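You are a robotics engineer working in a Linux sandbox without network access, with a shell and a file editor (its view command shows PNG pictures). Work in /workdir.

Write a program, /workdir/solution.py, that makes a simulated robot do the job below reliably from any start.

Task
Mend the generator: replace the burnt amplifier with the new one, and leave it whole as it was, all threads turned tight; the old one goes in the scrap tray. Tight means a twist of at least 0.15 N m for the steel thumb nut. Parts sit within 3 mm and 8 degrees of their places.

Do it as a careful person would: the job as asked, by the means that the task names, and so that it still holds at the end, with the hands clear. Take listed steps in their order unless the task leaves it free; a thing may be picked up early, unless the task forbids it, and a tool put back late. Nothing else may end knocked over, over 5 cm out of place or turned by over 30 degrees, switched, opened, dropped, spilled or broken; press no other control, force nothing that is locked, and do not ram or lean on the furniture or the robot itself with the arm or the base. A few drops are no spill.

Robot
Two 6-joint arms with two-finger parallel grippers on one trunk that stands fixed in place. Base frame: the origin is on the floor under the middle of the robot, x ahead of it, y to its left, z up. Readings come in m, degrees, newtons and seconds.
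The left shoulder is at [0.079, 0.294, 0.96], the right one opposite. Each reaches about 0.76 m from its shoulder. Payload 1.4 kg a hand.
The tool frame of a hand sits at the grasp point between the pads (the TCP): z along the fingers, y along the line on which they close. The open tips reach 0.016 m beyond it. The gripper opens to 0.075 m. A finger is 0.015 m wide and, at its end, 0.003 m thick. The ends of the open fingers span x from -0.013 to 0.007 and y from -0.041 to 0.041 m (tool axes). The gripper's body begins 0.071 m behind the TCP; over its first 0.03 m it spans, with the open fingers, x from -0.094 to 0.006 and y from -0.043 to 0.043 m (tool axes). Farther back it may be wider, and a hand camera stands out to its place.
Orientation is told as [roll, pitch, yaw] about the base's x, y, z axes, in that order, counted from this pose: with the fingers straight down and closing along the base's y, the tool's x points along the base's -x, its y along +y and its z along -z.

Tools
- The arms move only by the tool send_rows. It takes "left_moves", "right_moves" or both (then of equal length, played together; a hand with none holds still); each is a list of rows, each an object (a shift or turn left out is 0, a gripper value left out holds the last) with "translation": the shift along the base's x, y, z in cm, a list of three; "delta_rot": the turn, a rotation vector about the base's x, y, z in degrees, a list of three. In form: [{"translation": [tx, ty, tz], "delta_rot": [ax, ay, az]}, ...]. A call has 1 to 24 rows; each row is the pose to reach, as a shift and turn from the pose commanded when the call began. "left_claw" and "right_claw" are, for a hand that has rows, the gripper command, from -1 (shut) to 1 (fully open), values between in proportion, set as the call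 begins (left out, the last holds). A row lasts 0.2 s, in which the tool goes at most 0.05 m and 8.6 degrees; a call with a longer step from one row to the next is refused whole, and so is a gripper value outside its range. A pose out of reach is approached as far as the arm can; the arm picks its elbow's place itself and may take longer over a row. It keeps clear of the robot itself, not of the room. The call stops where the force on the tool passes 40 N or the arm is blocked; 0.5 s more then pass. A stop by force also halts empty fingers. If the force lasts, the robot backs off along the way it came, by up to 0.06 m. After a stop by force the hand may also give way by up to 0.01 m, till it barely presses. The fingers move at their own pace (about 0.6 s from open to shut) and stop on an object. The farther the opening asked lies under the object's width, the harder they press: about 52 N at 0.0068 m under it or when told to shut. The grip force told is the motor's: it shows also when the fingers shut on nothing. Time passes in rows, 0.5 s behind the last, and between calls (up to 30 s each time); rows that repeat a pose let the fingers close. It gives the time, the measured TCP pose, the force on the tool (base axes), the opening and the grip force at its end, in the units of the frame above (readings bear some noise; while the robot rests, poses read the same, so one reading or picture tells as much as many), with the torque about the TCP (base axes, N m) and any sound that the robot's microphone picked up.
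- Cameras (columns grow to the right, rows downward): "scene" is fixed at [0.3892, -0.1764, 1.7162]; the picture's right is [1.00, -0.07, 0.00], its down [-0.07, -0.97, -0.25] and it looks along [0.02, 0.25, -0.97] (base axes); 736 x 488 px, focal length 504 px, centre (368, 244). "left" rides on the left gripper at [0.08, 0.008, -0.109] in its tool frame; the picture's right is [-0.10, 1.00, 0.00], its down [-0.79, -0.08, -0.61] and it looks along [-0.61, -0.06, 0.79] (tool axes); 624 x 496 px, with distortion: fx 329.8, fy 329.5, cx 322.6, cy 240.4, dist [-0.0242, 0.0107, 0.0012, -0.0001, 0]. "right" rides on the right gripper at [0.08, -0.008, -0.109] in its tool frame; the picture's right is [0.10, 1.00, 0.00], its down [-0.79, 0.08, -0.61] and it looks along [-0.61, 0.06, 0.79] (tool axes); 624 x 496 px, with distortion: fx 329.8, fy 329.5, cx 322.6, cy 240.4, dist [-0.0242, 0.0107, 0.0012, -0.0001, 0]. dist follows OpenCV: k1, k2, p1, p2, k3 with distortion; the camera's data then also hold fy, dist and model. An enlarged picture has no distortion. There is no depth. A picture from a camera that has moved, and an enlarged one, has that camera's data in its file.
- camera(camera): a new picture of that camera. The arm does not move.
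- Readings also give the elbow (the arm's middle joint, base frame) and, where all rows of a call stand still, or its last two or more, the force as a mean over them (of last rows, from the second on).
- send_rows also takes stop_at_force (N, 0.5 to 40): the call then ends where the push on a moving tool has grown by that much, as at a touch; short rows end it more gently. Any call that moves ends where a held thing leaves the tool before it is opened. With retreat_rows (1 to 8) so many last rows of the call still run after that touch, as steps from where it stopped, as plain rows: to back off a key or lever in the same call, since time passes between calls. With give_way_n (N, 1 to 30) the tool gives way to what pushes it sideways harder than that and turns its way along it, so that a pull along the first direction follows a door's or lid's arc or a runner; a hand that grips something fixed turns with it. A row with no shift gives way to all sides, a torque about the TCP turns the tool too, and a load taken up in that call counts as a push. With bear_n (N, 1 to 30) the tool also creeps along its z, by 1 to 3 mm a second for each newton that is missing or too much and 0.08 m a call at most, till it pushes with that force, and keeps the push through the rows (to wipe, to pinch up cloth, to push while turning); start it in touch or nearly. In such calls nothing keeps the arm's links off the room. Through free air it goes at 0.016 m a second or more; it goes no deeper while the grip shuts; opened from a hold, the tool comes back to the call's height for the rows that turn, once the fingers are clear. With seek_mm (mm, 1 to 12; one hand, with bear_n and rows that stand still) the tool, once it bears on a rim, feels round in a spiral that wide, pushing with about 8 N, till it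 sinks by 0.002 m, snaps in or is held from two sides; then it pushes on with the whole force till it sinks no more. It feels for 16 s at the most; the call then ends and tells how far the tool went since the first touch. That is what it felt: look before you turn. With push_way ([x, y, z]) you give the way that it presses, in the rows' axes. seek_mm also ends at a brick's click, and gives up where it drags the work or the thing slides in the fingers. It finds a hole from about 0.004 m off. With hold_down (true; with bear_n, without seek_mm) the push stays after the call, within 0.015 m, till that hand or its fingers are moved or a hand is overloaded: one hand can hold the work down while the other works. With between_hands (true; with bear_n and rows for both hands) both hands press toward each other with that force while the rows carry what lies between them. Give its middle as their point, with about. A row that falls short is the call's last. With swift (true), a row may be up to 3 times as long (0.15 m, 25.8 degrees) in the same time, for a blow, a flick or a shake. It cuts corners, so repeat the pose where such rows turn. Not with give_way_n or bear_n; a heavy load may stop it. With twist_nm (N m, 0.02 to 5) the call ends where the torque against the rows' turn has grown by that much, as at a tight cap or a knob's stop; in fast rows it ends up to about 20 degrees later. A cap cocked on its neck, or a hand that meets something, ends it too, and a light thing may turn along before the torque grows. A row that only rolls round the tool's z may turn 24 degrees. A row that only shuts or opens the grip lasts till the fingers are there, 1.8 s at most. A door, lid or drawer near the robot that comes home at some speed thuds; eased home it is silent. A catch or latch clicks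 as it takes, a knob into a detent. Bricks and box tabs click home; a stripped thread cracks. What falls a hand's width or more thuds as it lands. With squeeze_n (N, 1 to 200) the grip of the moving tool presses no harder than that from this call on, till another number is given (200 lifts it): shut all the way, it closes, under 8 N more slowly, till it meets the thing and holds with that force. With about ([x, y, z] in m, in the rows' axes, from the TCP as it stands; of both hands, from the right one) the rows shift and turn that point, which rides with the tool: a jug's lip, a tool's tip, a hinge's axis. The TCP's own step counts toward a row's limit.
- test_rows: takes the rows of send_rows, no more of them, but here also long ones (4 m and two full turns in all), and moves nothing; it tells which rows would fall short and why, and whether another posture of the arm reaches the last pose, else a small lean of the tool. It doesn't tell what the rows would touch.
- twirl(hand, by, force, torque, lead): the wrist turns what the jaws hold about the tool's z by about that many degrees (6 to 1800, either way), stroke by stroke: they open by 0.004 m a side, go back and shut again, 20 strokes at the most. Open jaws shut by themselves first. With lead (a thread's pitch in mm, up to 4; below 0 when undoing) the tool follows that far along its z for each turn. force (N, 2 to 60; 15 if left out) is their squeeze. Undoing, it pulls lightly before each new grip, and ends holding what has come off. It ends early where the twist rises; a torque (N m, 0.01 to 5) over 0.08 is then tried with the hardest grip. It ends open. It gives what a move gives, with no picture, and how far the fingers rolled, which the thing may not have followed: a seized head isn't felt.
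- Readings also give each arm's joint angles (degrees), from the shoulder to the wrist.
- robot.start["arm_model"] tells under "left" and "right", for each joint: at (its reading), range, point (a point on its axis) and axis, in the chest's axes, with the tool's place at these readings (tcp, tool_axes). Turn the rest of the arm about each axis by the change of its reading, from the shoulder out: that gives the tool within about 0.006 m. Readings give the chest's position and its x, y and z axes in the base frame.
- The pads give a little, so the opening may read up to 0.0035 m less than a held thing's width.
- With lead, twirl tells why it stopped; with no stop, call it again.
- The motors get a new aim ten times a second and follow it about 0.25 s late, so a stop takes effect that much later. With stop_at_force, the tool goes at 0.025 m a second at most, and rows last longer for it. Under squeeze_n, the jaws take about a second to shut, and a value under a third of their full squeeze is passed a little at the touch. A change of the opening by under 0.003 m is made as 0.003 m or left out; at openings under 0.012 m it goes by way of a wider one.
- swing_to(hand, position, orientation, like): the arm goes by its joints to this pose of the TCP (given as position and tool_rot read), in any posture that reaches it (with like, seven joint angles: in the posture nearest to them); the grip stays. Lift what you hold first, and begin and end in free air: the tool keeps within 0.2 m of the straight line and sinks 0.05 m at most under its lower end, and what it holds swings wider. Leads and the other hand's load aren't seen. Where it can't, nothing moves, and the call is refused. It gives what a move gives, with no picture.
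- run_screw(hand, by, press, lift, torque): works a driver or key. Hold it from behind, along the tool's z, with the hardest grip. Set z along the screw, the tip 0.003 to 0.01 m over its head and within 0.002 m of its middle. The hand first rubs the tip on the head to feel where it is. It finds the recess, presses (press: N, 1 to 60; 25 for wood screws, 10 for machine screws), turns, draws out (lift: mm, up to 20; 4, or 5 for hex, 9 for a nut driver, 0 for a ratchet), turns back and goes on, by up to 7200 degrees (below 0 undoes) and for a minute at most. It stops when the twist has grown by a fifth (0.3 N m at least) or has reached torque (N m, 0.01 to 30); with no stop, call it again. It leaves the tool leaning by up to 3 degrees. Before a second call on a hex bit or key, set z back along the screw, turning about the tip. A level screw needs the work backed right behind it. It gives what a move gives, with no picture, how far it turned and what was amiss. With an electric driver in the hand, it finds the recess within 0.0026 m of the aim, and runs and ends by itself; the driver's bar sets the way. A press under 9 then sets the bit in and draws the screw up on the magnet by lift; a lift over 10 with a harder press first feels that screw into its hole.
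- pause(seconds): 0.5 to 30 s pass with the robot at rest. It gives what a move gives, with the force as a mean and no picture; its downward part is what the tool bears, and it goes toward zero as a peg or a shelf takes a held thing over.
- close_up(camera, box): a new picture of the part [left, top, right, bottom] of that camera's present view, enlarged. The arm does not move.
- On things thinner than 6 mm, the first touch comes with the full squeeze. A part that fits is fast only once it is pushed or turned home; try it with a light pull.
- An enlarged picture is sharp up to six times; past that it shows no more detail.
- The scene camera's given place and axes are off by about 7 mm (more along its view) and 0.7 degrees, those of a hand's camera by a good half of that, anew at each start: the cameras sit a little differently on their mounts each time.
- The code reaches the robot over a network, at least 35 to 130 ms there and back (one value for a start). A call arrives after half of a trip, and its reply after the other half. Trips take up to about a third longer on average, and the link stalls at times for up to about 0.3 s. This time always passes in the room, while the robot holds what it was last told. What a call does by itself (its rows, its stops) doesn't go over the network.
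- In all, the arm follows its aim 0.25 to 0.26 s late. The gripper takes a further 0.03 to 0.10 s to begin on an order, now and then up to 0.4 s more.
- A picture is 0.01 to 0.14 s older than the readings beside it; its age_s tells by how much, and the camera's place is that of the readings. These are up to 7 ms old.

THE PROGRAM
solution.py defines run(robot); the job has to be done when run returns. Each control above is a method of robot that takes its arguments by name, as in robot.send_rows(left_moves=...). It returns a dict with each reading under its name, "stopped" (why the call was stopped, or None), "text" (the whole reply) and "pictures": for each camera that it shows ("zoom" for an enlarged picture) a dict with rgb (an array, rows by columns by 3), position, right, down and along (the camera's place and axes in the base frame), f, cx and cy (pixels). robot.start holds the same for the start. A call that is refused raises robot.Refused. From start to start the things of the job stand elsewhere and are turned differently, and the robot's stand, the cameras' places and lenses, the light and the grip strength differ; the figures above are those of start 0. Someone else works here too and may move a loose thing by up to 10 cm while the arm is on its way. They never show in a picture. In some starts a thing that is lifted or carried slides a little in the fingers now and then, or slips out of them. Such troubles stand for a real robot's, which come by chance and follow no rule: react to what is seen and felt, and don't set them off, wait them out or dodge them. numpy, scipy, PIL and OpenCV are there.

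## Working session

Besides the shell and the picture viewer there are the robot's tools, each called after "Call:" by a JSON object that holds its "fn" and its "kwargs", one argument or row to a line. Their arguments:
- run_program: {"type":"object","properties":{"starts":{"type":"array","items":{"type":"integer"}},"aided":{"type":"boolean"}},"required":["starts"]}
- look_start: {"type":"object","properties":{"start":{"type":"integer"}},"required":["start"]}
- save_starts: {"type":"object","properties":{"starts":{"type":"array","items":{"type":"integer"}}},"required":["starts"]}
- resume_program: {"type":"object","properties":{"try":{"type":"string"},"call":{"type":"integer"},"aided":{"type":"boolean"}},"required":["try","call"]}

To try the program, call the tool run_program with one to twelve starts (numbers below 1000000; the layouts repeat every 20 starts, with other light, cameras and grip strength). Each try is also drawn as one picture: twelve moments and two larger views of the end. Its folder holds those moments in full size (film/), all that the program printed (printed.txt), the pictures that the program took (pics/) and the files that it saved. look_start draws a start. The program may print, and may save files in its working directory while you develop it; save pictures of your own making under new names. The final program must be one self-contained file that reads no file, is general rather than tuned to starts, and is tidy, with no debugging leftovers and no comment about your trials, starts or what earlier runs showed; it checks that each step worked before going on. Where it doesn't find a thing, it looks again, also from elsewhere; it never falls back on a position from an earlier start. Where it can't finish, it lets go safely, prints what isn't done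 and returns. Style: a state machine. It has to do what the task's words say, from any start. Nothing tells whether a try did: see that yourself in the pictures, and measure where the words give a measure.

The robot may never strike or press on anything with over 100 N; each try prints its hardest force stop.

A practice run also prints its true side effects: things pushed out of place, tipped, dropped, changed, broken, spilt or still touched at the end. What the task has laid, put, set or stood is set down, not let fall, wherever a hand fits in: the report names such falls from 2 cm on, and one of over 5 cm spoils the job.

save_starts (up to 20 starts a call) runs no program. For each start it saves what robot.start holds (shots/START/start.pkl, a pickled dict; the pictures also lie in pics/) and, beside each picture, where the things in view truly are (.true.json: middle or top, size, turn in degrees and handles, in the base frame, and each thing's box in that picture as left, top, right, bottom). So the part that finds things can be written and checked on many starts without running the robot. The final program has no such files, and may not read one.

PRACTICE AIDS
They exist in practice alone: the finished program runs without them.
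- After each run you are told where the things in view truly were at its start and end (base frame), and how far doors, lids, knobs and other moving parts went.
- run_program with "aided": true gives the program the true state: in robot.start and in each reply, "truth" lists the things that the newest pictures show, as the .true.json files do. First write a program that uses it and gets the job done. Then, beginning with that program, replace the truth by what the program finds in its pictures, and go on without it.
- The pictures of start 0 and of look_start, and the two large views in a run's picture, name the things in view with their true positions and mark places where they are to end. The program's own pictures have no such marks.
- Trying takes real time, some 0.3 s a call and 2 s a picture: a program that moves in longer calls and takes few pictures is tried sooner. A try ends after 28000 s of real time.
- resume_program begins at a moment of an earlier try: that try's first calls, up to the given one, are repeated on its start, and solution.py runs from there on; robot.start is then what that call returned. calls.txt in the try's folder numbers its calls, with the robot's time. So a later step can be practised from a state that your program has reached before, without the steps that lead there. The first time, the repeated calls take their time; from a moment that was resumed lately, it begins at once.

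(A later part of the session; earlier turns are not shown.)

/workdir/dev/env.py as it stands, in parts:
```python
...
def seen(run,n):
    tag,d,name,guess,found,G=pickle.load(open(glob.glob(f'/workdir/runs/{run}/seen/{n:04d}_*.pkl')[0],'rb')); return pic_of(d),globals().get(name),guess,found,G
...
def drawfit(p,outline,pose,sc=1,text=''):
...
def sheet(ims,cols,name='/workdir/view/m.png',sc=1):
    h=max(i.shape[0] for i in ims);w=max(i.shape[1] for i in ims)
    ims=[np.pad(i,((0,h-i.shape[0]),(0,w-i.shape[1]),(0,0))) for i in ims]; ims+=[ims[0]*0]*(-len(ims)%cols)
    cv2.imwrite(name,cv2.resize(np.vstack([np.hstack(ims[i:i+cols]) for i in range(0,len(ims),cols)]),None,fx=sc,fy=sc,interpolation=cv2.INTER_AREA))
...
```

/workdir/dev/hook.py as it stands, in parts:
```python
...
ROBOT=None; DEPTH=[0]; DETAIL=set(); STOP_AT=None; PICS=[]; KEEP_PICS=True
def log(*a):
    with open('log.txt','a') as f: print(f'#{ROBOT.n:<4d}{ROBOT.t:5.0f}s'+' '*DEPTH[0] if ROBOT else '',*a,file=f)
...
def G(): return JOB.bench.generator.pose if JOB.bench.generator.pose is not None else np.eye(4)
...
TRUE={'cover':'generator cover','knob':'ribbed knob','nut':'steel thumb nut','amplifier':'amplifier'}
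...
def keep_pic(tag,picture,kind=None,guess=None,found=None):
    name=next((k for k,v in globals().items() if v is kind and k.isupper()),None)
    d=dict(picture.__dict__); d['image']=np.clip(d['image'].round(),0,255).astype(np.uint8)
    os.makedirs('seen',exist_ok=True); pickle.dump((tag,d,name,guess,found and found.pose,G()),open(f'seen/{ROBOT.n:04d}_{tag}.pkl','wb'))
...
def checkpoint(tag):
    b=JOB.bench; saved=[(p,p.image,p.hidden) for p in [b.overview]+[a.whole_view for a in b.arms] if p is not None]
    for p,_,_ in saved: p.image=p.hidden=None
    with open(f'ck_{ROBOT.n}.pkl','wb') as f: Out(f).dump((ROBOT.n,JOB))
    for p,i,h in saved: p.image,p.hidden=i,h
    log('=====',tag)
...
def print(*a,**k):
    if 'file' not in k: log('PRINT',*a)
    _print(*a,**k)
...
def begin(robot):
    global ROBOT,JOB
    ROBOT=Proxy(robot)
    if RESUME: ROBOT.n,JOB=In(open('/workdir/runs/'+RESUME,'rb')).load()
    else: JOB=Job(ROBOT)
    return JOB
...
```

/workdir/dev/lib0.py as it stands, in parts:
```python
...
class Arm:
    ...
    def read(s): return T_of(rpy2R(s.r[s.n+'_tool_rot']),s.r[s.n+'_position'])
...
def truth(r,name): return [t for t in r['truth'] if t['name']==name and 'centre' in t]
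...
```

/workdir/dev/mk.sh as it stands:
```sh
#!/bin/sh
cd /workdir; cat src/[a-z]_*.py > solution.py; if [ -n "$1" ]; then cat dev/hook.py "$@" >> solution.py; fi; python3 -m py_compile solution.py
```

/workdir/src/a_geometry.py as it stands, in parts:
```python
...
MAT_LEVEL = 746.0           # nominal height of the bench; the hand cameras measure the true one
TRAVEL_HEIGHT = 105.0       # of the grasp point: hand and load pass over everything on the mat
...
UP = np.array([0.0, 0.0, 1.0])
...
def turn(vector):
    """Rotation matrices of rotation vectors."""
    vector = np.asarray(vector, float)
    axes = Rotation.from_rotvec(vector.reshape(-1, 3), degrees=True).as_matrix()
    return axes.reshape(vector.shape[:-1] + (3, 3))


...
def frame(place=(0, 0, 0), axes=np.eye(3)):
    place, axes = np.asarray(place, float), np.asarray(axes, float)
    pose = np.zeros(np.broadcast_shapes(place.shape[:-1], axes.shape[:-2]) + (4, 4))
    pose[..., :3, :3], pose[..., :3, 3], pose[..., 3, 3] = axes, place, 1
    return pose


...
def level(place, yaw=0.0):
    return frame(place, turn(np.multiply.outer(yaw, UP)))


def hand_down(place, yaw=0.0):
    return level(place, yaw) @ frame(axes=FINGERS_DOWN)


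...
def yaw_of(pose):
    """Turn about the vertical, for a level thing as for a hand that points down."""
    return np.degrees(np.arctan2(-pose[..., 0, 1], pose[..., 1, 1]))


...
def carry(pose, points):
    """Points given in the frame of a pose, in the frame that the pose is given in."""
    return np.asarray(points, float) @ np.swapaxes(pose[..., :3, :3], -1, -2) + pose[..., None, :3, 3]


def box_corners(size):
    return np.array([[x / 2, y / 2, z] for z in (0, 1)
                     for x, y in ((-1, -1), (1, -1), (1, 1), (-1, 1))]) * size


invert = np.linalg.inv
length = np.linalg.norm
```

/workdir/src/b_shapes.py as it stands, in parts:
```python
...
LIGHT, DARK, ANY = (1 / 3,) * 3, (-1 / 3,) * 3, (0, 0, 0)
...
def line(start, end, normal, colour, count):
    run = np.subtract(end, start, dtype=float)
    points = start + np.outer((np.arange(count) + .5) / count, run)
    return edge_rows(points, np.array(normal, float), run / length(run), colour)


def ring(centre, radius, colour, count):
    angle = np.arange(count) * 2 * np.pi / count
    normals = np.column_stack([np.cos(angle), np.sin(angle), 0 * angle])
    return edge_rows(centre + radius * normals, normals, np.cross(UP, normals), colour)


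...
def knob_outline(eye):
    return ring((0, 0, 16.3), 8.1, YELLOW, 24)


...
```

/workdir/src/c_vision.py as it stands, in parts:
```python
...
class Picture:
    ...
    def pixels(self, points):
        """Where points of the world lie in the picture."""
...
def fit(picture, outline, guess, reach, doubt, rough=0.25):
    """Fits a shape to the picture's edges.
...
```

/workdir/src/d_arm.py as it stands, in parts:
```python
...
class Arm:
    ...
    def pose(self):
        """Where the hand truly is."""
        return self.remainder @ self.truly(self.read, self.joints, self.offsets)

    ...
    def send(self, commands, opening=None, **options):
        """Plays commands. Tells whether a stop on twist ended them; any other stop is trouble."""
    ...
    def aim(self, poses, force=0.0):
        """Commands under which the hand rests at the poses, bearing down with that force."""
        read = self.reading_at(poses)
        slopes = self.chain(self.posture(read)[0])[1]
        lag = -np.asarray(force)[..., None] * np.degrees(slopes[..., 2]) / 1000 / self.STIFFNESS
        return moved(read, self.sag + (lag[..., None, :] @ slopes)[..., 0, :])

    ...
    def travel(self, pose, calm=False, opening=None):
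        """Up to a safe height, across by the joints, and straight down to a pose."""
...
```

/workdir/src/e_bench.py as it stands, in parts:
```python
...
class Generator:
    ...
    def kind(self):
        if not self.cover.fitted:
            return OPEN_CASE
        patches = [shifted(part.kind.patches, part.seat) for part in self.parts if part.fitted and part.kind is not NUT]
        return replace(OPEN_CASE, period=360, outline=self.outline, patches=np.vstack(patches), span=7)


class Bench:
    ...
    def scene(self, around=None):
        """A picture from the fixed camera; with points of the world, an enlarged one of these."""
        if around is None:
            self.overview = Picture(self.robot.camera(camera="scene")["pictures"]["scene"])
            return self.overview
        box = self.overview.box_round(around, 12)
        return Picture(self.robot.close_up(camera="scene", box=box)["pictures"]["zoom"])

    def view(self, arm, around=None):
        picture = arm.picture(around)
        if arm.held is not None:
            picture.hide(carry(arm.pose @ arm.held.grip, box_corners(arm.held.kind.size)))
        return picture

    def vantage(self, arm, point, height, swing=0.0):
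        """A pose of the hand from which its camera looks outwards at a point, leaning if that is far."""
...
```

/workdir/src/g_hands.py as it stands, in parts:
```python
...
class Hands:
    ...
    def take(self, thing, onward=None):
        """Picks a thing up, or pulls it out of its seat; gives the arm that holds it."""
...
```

View /workdir/runs/033_start50/film.png

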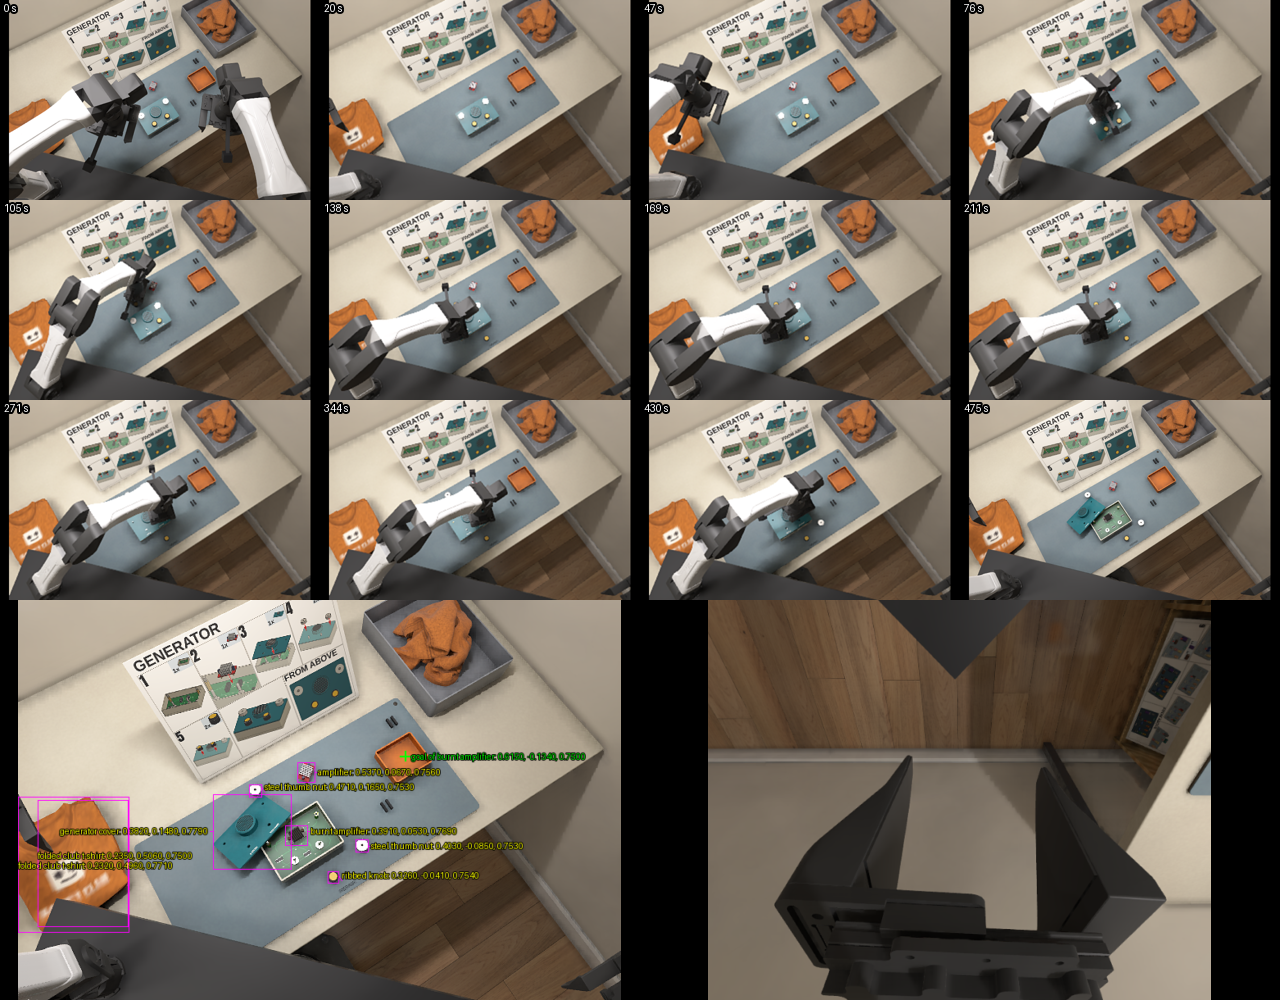

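```bash
cd /workdir && grep -H -B2 -A4 "!! stopped.*left the tool" runs/0[2-3]*/log.txt | grep -v "=====\|PRINT\|^--" | cut -c6-150 | head -60; echo; grep -h "regard" runs/033*/log.txt runs/029*/log.txt | awk -F'moved' '{s=$2; gsub(/[\[\]]/," ",s); split(s,a," "); if (a[1]^2+a[2]^2+a[3]^2>6 || a[4]^2+a[5]^2+a[6]^2>16) print}' | cut -c13-130 | head -30
```

```text
022_start6/log.txt-#165   414s    truth [([38, 26, 51], 63, 0)] [([-19, -4, 44], 1, 0)]
022_start6/log.txt-#166   415s shut_on: hand[58.5 27.8 62.9] y-98 l1 F[ 0.7  0.4 -0.8] Mz-0.02 op23.3 part[ 0.3 -0.5  0.5] tilt[ 0.4 -0.5] y0.2
022_start6/log.txt:#167   417s !! stopped in row 6 (left hand): the held thing left the tool; the commanded pose is now the measured one
022_start6/log.txt-#167   417s Traceback (most recent call last):
022_start6/log.txt-  File "solution.py", line 1559, in run
022_start6/log.txt-    L.send(list(L.aim(part)),swift=True); W(f'ccw {sq}')
022_start6/log.txt-    ~~~~~~^^^^^^^^^^^^^^^^^^^^^^^^^^^^^^
023_start6/log.txt-#182   422s ccw 200 hand[55.1 36.5 62.5] y5 l2 F[-0.2  0.7 -1.1] Mz-0.55 op22.9 part[-4.5  8.6  0.8] tilt[ 2.4 -0.3] y102.7
023_start6/log.txt-#183   422s    truth [([26, 35, 51], 88, 0)] [([-14, -14, 44], 25, 0)]
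023_start6/log.txt:#185   424s !! stopped in row 1 (left hand): the held thing left the tool; the commanded pose is now the measured one
023_start6/log.txt-#185   424s Traceback (most recent call last):
023_start6/log.txt-  File "solution.py", line 1559, in run
023_start6/log.txt-    L.send([L.aim(part)],swift=True); W(f'ccw {sq}'); T()
023_start6/log.txt-    ~~~~~~^^^^^^^^^^^^^^^^^^^^^^^^^^
026_start26/log.txt-#34     43s  taking: left yaw-90 lean0
026_start26/log.txt-#41     59s  shut_on: hand[ 0.  12.8 59. ] y-90 l0 F[-0.5  0.3 -0.1] Mz0.04 op46.8
026_start26/log.txt:#44     68s  !! stopped in row 8 (left hand): the held thing left the tool; the commanded pose is now the measured one
026_start26/log.txt-#45     69s shift_generator G[-79 -19   0]y-0l0 10
026_start26/log.txt-#45     69s  taking: left yaw90 lean0
026_start33/log.txt-#40     70s   !! heard: pop
026_start33/log.txt-#40     70s lay L G[ 69 -99   0]y30l0
026_start33/log.txt:#41     74s  !! stopped in row 11 (left hand): the held thing left the tool; the commanded pose is now the measured one
026_start33/log.txt-#42     75s unscrew left nut
029_start46/log.txt-#180   441s  pull_out L
029_start46/log.txt-#181   445s lay L G[  8 123   0]y-0l0
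029_start46/log.txt:#182   450s  !! stopped in row 13 (left hand): the held thing left the tool; the commanded pose is now the measured one
029_start46/log.txt-#183   451s free cover fallen True fitted False G[ 11 122   0]y-0l0
029_start46/log.txt-#184   451s TRUTH cover [([19, 116, 8], -2, 0)]
033_start50/log.txt-#181   426s  pull_out L
033_start50/log.txt-#182   430s lay L G[-150   71    0]y60l0
033_start50/log.txt:#183   432s  !! stopped in row 8 (left hand): the held thing left the tool; the commanded pose is now the measured one
033_start50/log.txt-#184   433s free cover fallen True fitted False G[-86  55   0]y35l0
033_start50/log.txt-#185   433s TRUTH cover [([-61, 81, 33], 19, 30)]
033_start56/log.txt-#168   412s  pull_out L
033_start56/log.txt-#170   418s lay L G[118  46   0]y-90l0
033_start56/log.txt:#172   426s  !! stopped in row 8 (left hand): the held thing left the tool; the commanded pose is now the measured one
033_start56/log.txt-#173   427s free right nut fallen True fitted False G[120  48   0]y-89l0
033_start56/log.txt-#174   427s TRUTH right nut [([-111, -54, 7], 58, 0), ([120, 55, 7], -87, 0)]

  regard: True m=0.83 s=0.67 grip[  8.  -10.3  24.5] tilt[-0.2  0.1] moved[-1.3  1.4 -3.2 -0.   0.2  0.2]
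  regard: True m=0.87 s=0.76 grip[-0.2 -0.1 21.4] tilt[-0.3 -0.2] moved[ 1.7 -1.2  1.4  0.3  0.1  0. ]
  regard: True m=0.90 s=1.00 grip[ 1.  -2.4 29.4] tilt[-0.2  7.9] moved[-1.8 -1.5 -0.9 -5.4  5.8  1.1]
 regard: True m=0.77 s=0.90 grip[ 4.1 -1.  23.6] tilt[-1.9 -0.2] moved[ 2.3 -2.4  3.5 -1.8 -0.7  0.2]
   regard: True m=0.79 s=0.89 grip[ 5.8 -0.5 29.4] tilt[-32.7  -0.1] moved[ 1.5  3.6 -0.3  0.2  0.1  0.2]
 regard: True m=0.83 s=1.00 grip[ 3.7 -0.2 25.7] tilt[-2.1  0.6] moved[-3.6  0.9  1.8 -0.1  1.8 -0.3]
  regard: True m=1.00 s=0.90 grip[ 0.4  1.2 28. ] tilt[-0.  -5.1] moved[ 1.   0.7  0.7  3.5 -3.7  0.1]
 regard: True m=0.73 s=1.00 grip[ 3.5  0.8 24.4] tilt[-1.5 -0.1] moved[-1.3 -2.3  2.5 -1.5  0.4 -0. ]
 regard: True m=0.82 s=0.83 grip[ 2.1  0.7 23.9] tilt[-1.2  1. ] moved[-0.  -2.8  3.4 -0.9 -1.  -0.3]
 regard: True m=0.82 s=0.82 grip[ 3.   0.6 22.2] tilt[-2.2  0.9] moved[ 0.2 -3.1  3.7 -0.8 -1.  -0.3]
 regard: True m=0.74 s=0.80 grip[ 3.2  1.5 24.3] tilt[-2.   0.7] moved[-0.6 -3.2  2.6 -0.8 -1.  -0.3]
 regard: True m=0.76 s=0.83 grip[ 4.1  0.9 23.1] tilt[-2.3  0.9] moved[-0.4 -2.9  3.4 -0.8 -1.1 -0.3]
 regard: True m=0.83 s=1.00 grip[ 2.3 -0.1 23.2] tilt[-1.5  0. ] moved[ 1.1  1.6  2.7  1.  -1.2 -0.2]
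  regard: True m=1.00 s=1.00 grip[ 1.  -1.4 28.9] tilt[-0.  5.] moved[-1.7 -0.4 -0.4 -3.5  3.6  0.1]
 regard: True m=0.84 s=1.00 grip[ 3.1 -0.1 23.9] tilt[-2.7  0.4] moved[-2.6  0.6  2.6  0.2  2.1 -0.4]
 regard: True m=0.85 s=0.88 grip[ 0.9  0.2 20.5] tilt[-0.1  0.5] moved[-3.2 -0.6  6.  -0.5 -0.1 -0.1]
  regard: True m=1.00 s=0.98 grip[-3.1  1.8 29.2] tilt[-0.2 -6.7] moved[ 3.1 -0.5 -2.5  4.9 -4.6 -0.1]
   regard: True m=0.63 s=1.00 grip[ 6.2 -0.  32.5] tilt[-21.6  -4.3] moved[ 0.4 -0.4 -1.9  4.1 -2.  -4. ]
  regard: True m=0.99 s=1.00 grip[ 1.3 -2.3 31.3] tilt[-0.3  7.5] moved[-2.1 -1.2 -0.7 -5.   5.6  0.6]
 regard: True m=0.83 s=1.00 grip[ 4.3 -1.3 28.4] tilt[-4.7  4.4] moved[-2.3  0.7  3.   1.2  1.5  0. ]
  regard: True m=0.96 s=1.00 grip[-1.6  1.6 30. ] tilt[-0.1 -5.8] moved[-1.4 -0.9 -1.7 -4.1  4.1 -0.2]
  regard: True m=0.97 s=1.00 grip[-1.   1.6 29.3] tilt[-0.2 -5.2] moved[-1.7 -0.5  0.1 -3.8  3.6 -0.2]
 regard: True m=0.85 s=0.89 grip[ 0.9 -0.  23.7] tilt[-1.6 -1.2] moved[-1.7 -2.2  3.  -1.1  1.2  0.2]
```

```bash
cd /workdir && grep -B9 -A1 "fingers missed" runs/033_start52/log.txt | cut -c1-170;  grep -B7 -A9 "has been moved" runs/033_start42/log.txt | cut -c1-170; grep -h "offset_of" runs/033*/log.txt | cut -c14-100 | awk '{print}' | sort -k2,3 | awk -F'[][]' '{split($2,a," "); k=$1; d=sqrt(a[1]^2+a[2]^2+a[3]^2); if(d>m[k])m[k]=d; n[k]++} END{for(k in m) print k,n[k],m[k]}'
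```

```text
#213   482s fit_part new amplifier
#213   482s  insert new amplifier
#213   482s   take new amplifier .
#213   482s    taking: left yaw3 lean22
#214   488s    inspect L new amplifier
#217   492s     measure: new amplifier True m=0.99 s=1.00 G[154.5  46.3   0.1  -0.1  -0.2 -10.7] d[1.1 0.5 0.1]
#217   492s    taking: left yaw3 lean22
#219   497s    measure: new amplifier False m=0.02 s=1.00 G[159.   50.8  -2.2   0.   -0.  -20.2] d[ 6.4 -0.1 -2.3]
#222   504s    measure: new amplifier False m=0.01 s=1.00 G[150.4  47.1   0.1  -0.   -0.  -10.7] d[-2.3  3.4 -0. ]
#224   506s PRINT Trouble in 'plug in the new amplifier': the fingers missed the new amplifier.
#224   506s ===== FIT_AMPLIFIER
#237   530s  insert left nut
#237   530s   take left nut .
#237   530s    taking: left yaw15 lean0
#237   530s    inspect L left nut
#240   533s     measure: left nut True m=0.95 s=1.00 G[-1.2 99.8 -0.2 -0.  -0.1 -0. ] d[-0.3 -0.1 -0.2]
#240   533s    taking: left yaw15 lean0
#242   538s    measure: left nut False m=0.02 s=1.00 G[-4.  91.1 -2.9  0.  -0.  -0. ] d[-8.3 -4.1 -2.7]
#242   538s PRINT Trouble in 'turn the nuts on tight': the left nut has been moved.
#242   538s ===== TIGHTEN_NUTS
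#242   538s fit_part left nut
#242   538s  insert left nut
#242   538s   take left nut .
#242   538s    taking: left yaw15 lean0
#242   538s    inspect L left nut
#245   540s     measure: left nut True m=0.97 s=0.97 G[-81.3 122.8  -0.6   0.1  -0.1  -0. ] d[-0.2 -0.  -0.6]
#245   540s    taking: left yaw15 lean0
#247   545s    measure: left nut True m=0.95 s=1.00 G[-81.6 123.   -0.3   0.1   0.   -0. ] d[-0.1  0.4  0.3]
offset_of: cover  11 0.244949
offset_of: new amplifier  11 1.34536
offset_of: volume knob  11 1.33041
offset_of: right nut  22 0.316228
offset_of: left nut  22 0.905539
offset_of: pitch knob  11 1.03923
```

```bash
cd /workdir && grep "===== LIFT_COVER" runs/033_start58/log.txt; cat > dev/z5.py <<'E'
RESUME='033_start58/ck_%d.pkl'
def truth_near(name,p):
    ts=ROBOT.truth.get(name,[])
    return min(ts,key=lambda t:length(np.array(t['centre'][:2])*1000-p[:2])) if ts else None
def drop(J,thing,at,way):
    b,H=J.bench,J.hands
    arm=H.take(thing); yaw=yaw_of(arm.pose); p=carry(G(),[(*at,TRAVEL_HEIGHT)])[0]; w=turn((yaw_of(G())+way)*UP)[:,0]
    arm.travel(hand_down(p-60*w,yaw))
    rows=[arm.aim(hand_down(p+k*w,yaw)) for k in (-50,-30,-10,5,20,35)]
    arm.send([arm.command]*1+rows[:1]); 
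    try: arm.send(rows[1:],thing.kind.width+12)
    except Trouble as e: pass
    thing.pose=level(p*(1,1,0),yaw_of(arm.pose@thing.grip)); arm.held=thing.grip=None; thing.fallen=True
    return arm
def portray(J,arm,thing,tag):
    b=J.bench; name=TRUE[thing.name.split()[-1]] if thing is not b.burnt else 'burnt amplifier'
    arm.travel(b.vantage(arm,thing.pose[:3,3],170,0),opening=70); b.view(arm); t=truth_near(name,thing.pose[:3,3])
    if t is None: b.scene(); t=truth_near(name,thing.pose[:3,3])
    c=np.array(t['centre'])*1000-MAT_LEVEL*UP; log('DROP',tag,thing.name,carry(invert(G()),[c])[0],t['yaw'],t['tilt'],'from',carry(invert(G()),[thing.pose[:3,3]])[0])
    for h,sw in ((125,0),(165,50),(165,-50)):
        with suppress(Trouble):
            arm.travel(b.vantage(arm,c,h+40*(thing is b.cover),sw),opening=70)
            keep_pic('whole',b.view(arm),thing.kind,level(c),None); keep_pic('zoom',b.view(arm,carry(level(c-10*UP),box_corners(np.add(thing.kind.size,(24,24,10))))),thing.kind,level(c),None)
def run(robot):
    J=begin(robot); b=J.bench
    for thing,at,way in ((b.knobs[0],(-20,-52),-90),(b.knobs[1],(73,-20),0),(b.nuts[0],(-76,0),180),(b.nuts[1],(25,-50),-90),(b.new,(0,56),90)):
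        try: arm=drop(J,thing,at,way); portray(J,arm,thing,'a')
        except Trouble as e: log('trouble',e)
    checkpoint('END')
E
N=$(grep "===== LIFT_COVER" runs/033_start58/log.txt | head -1 | sed 's/#\([0-9]*\).*/\1/'); sed -i "s/%d/$N/" dev/z5.py; head -1 dev/z5.py; dev/mk.sh dev/z5.py
```

```text
#162   386s ===== LIFT_COVER
RESUME='033_start58/ck_162.pkl'
```

Call:
{"fn": "resume_program", "kwargs": {
  "try": "033_start58",
  "call": 162,
  "aided": true
}}

```text
start 58: the program ran to its end; ended at 547 s after 113 calls; force stops 0; side effects: none; picture: runs/034_start58/film.png
truly, at the start (base frame, m): generator cover middle [0.407, 0.088, 0.79], turned -45.0 degrees; amplifier middle [0.506, 0.14, 0.756], turned -153.0 degrees; steel thumb nut middle [0.385, 0.149, 0.792], turned -45.0 degrees; steel thumb nut middle [0.467, 0.067, 0.792], turned -45.0 degrees; ribbed knob middle [0.366, 0.09, 0.794], turned -45.0 degrees; ribbed knob middle [0.408, 0.047, 0.794], turned -45.0 degrees; scrap tray top [0.615, -0.064, 0.75], turned 135.0 degrees; generator case middle [0.407, 0.088, 0.771], turned -45.0 degrees; repair work board middle [0.421, 0.103, 0.747], turned -45.0 degrees; generator leaflet middle [0.661, 0.303, 0.873], turned -48.0 degrees; scrap tray middle [0.615, -0.064, 0.758], turned -45.0 degrees; folded club t-shirt middle [0.232, 0.567, 0.771], turned -44.0 degrees
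truly, at the end (base frame, m): generator cover middle [0.406, 0.088, 0.79], turned -46.0 degrees; amplifier middle [0.389, 0.086, 0.801], turned -161.0 degrees; steel thumb nut middle [0.373, 0.109, 0.798], turned 67.0 degrees; steel thumb nut middle [0.44, 0.038, 0.792], turned 66.0 degrees; ribbed knob middle [0.354, 0.114, 0.793], turned -142.0 degrees; ribbed knob middle [0.417, 0.056, 0.796], turned -11.0 degrees; scrap tray top [0.615, -0.064, 0.75], turned 135.0 degrees; generator case middle [0.406, 0.087, 0.771], turned -45.0 degrees; repair work board middle [0.421, 0.102, 0.747], turned -45.0 degrees; scrap tray middle [0.615, -0.064, 0.758], turned -45.0 degrees; generator leaflet middle [0.661, 0.303, 0.873], turned -48.0 degrees
```

```bash
cd /workdir; R=$(ls runs | tail -1); grep -E "DROP|trouble|Trace|Error|!!|=====" runs/$R/log.txt | cut -c1-170; cat > /tmp/a.py <<E
exec(open('/workdir/dev/env.py').read())
fs=sorted(glob.glob('/workdir/runs/$R/seen/*_zoom.pkl')); ims=[]
for f in fs:
    n=int(f.split('/')[-1][:4]); p,*_=seen('$R',n); ims.append(drawfit(p,None,None,text=str(n)))
sheet(ims,6,sc=.42)
E
python3 /tmp/a.py
```

```text
#175   406s DROP a pitch knob [-66.1 -18.5  47. ] -141.0 180 from [-20. -52.   0.]
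#197   436s DROP a volume knob [  1.8 -19.2  50. ] 167.0 90 from [ 73. -20.   0.]
#219   466s DROP a left nut [-52.7 -10.6  52. ] 67.0 90 from [-76.   0.   0.]
#241   497s DROP a right nut [ 44.9 -12.4  46. ] 66.0 180 from [ 25. -50.   0.]
#266   537s DROP a new amplifier [-25.1 -15.3  55. ] -161.0 30 from [ 0. 56.  0.]
#275   546s ===== END
```

View /workdir/view/m.png

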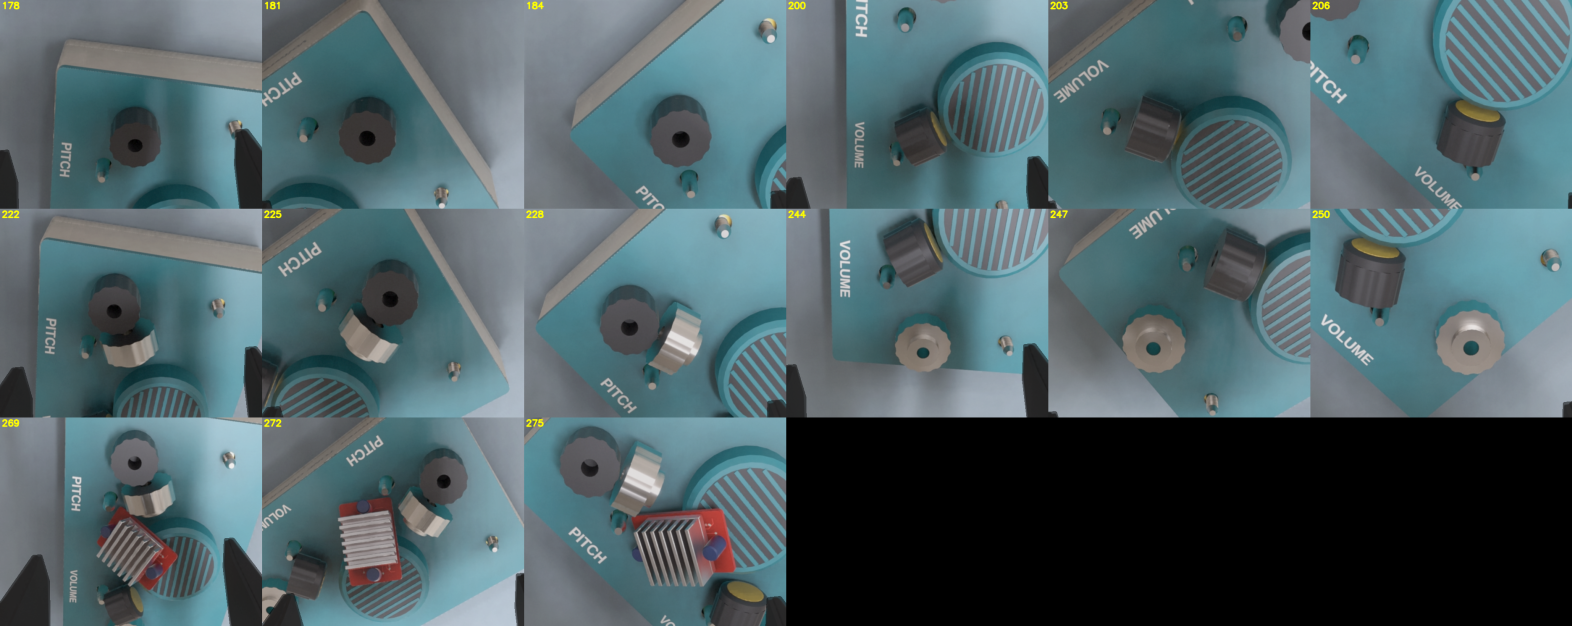

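```bash
cd /workdir && cat > dev/anyview.py <<'E'
def contour(eye, radius, low, high, colour, rims=False):
    """The edges that bound a cylinder as seen from the eye; with rims, also the near half of the face in view."""
    facing = np.arctan2(eye[1], eye[0])
    aside = np.arccos(radius / max(length(eye[:2]), radius))
    normals = [np.array([np.cos(angle), np.sin(angle), 0]) for angle in (facing - aside, facing + aside)]
    count = round((high - low) / 1.6 * length(eye[:2]) / length(eye))
    rows = [line(radius * normal + low * UP, radius * normal + high * UP, normal, colour, count) for normal in normals]
    for height, way in ((low, -1), (high, 1)):
        rim = ring((0, 0, height), radius, colour, round(3.6 * radius))
        flank_shows, face_shows = rim[:, 3:6] @ eye > radius, way * (eye[2] - height) > 0
        rim[:, 5] = way
        rows.append(rim[(flank_shows != face_shows) | (rims and face_shows)])
    return np.vstack(rows)


def fallen_knob_outline(eye):
    rows, slope = [contour(eye, KR, 0, KH, DARK)], (eye[2] - 8) / length(eye)
    if slope > 0.1:
        rows.append(knob_outline(eye))
    if slope < -0.3:
        rows.append(ring((0, 0, 0), KB, DARK, 14))
    return np.vstack(rows)


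def fallen_nut_outline(eye):
    hub, slope = contour(eye, HR, 0, HH, ANY, True), (eye[2] - 7) / length(eye)
    past_disc = hub[:, :2] + (eye - hub[:, :3])[:, :2] * np.maximum((HH - hub[:, 2:3]) / (eye[2] - hub[:, 2:3]), 0)
    rows = [contour(eye, NR, HH, 14, ANY, True), hub[(eye[2] < HH) | (length(past_disc, axis=1) > NR)]]
    if abs(slope) > 0.3:
        rows.append(ring((0, 0, 14 * (slope > 0)), 2.8, DARK, 14))
    return np.vstack(rows)
KR,KH,KB,HR,HH,NR=10.6,14.3,3,6.2,4,12.25
E
cat > /tmp/a.py <<'E'
exec(open('/workdir/dev/env.py').read()); exec(open('/workdir/dev/anyview.py').read())
def attitudes():
    return [level((0,0,0),yaw)@frame(axes=turn((0,tilt,0))) for tilt in (0,45,90,135,180) for yaw in (range(0,360,30) if tilt%180 else (0,))]
ims=[]
for n in (178,181,184,200,203,206,222,225,228,244,247,250):
    p,k,g,f,G=seen('034_start58',n); out=fallen_knob_outline if n<210 else fallen_nut_outline; c=8 if n<210 else 7
    t=time.process_time(); fits=[fit(p,out,g@A@frame((0,0,-c)),3,[3,3,3,15,15,.01],.45) for A in attitudes()]
    fits.sort(key=lambda r:-r.matched); b=fits[0]; tl=lambda r:np.degrees(np.arccos(r.pose[2,2]))
    other=next((r for r in fits if r.pose[:3,2]@b.pose[:3,2]<.9),b)
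    print(n,f'm{b.matched:.2f} tilt{tl(b):.0f} d',carry(b.pose,[(0,0,c)])[0]-g[:3,3],f'next m{other.matched:.2f} tilt{tl(other):.0f} {time.process_time()-t:.1f}s')
    im=drawfit(p,out,b.pose,text=''); u=p.pixels(g[None,:3,3])[0].astype(int); ims.append(im[max(u[1]-135,0):u[1]+135,max(u[0]-135,0):u[0]+135])
sheet(ims,6,sc=1)
E
python3 /tmp/a.py
```

```text
178 m0.38 tilt68 d [-3.5  4.2  0.9] next m0.25 tilt101 0.3s
181 m0.34 tilt79 d [-1.6  4.5  0.7] next m0.22 tilt92 0.3s
184 m0.29 tilt83 d [-0.7  2.4  0.3] next m0.28 tilt96 0.4s
200 m0.24 tilt101 d [-1.1  0.2 -1. ] next m0.24 tilt117 0.3s
203 m0.24 tilt132 d [ 0.6 -1.3  0.5] next m0.21 tilt133 0.3s
206 m0.26 tilt92 d [ 3.3  0.9 -1.1] next m0.18 tilt136 0.4s
222 m0.39 tilt88 d [-1.1 -0.3  0.2] next m0.34 tilt37 0.5s
225 m0.43 tilt50 d [-0.6 -2.  -2.3] next m0.33 tilt44 0.5s
228 m0.38 tilt41 d [-2.2 -1.1  0.8] next m0.38 tilt54 0.5s
244 m0.25 tilt139 d [ 2.5  1.9 -0.4] next m0.22 tilt92 0.5s
247 m0.18 tilt49 d [ 1.8 -0.4  0.6] next m0.17 tilt92 0.5s
250 m0.22 tilt50 d [ 1.5 -2.5  0.3] next m0.22 tilt102 0.5s
```

View /workdir/view/m.png

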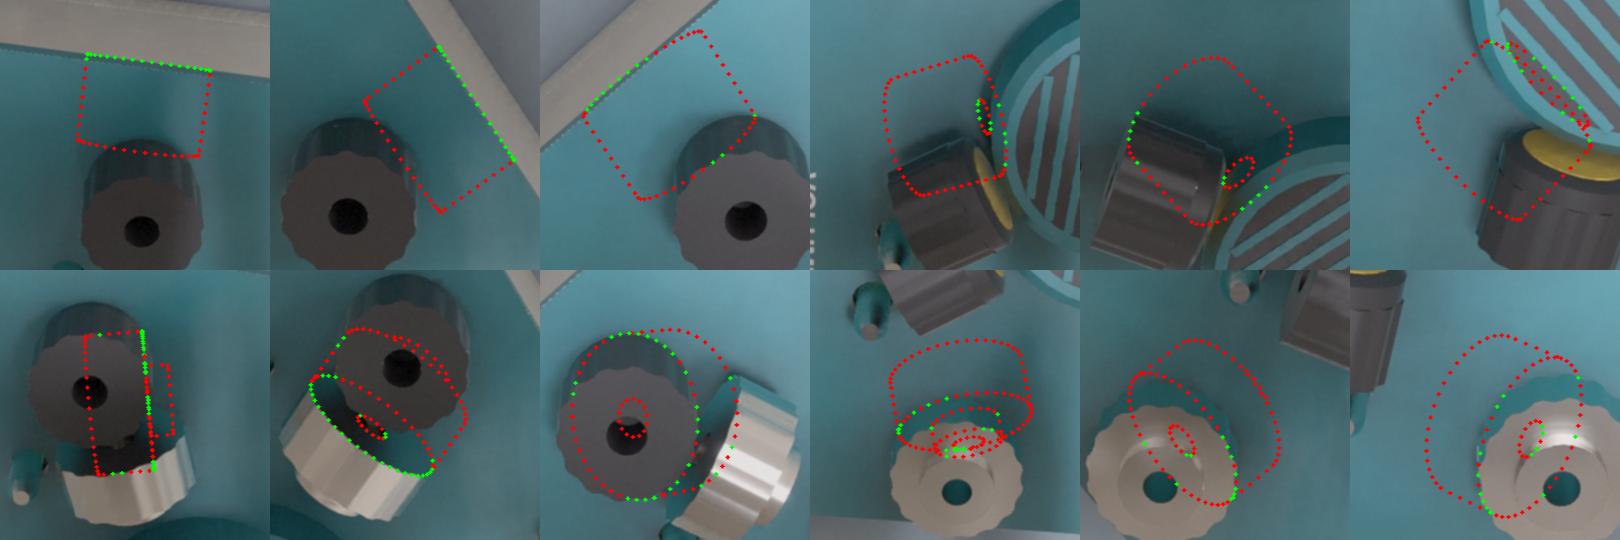

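```bash
cd /workdir && ls src dev && wc -l src/*.py && diff -rq src old/src_033; cat dev/mk.sh; cat dev/y1.py
```

```text
dev:
anyview.py
base.py
c1.py
c2.py
c3.py
c4.py
c5.py
cal1.pkl
cal2.pkl
e1.py
e10.py
e2.py
e3.py
e4.py
e5.py
e6.py
e7.py
e8.py
e9.py
env.py
f1.py
f2.py
f3.py
g1.py
g2.py
g3.py
g4.py
hook.py
inside.pkl
lay.py
lib0.py
mk.sh
mont.py
sub.py
sv.py
t1.py
t2.py
t3.py
t4.py
t5.py
t_first.py
t_plan.py
t_scene.py
v1.py
vis.py
x1.py
x2.py
x3.py
x5.py
y1.py
y2.py
y3.py
y4.py
y5.py
z1.py
z2.py
z3.py
z4.py
z5.py

src:
a_geometry.py
b_shapes.py
c_vision.py
d_arm.py
e_bench.py
f_plan.py
g_hands.py
h_job.py
  116 src/a_geometry.py
  161 src/b_shapes.py
  145 src/c_vision.py
  262 src/d_arm.py
  296 src/e_bench.py
  162 src/f_plan.py
  326 src/g_hands.py
  157 src/h_job.py
 1625 total
#!/bin/sh
cd /workdir; cat src/[a-z]_*.py > solution.py; if [ -n "$1" ]; then cat dev/hook.py "$@" >> solution.py; fi; python3 -m py_compile solution.py
Job.ATTEMPTS=4
```

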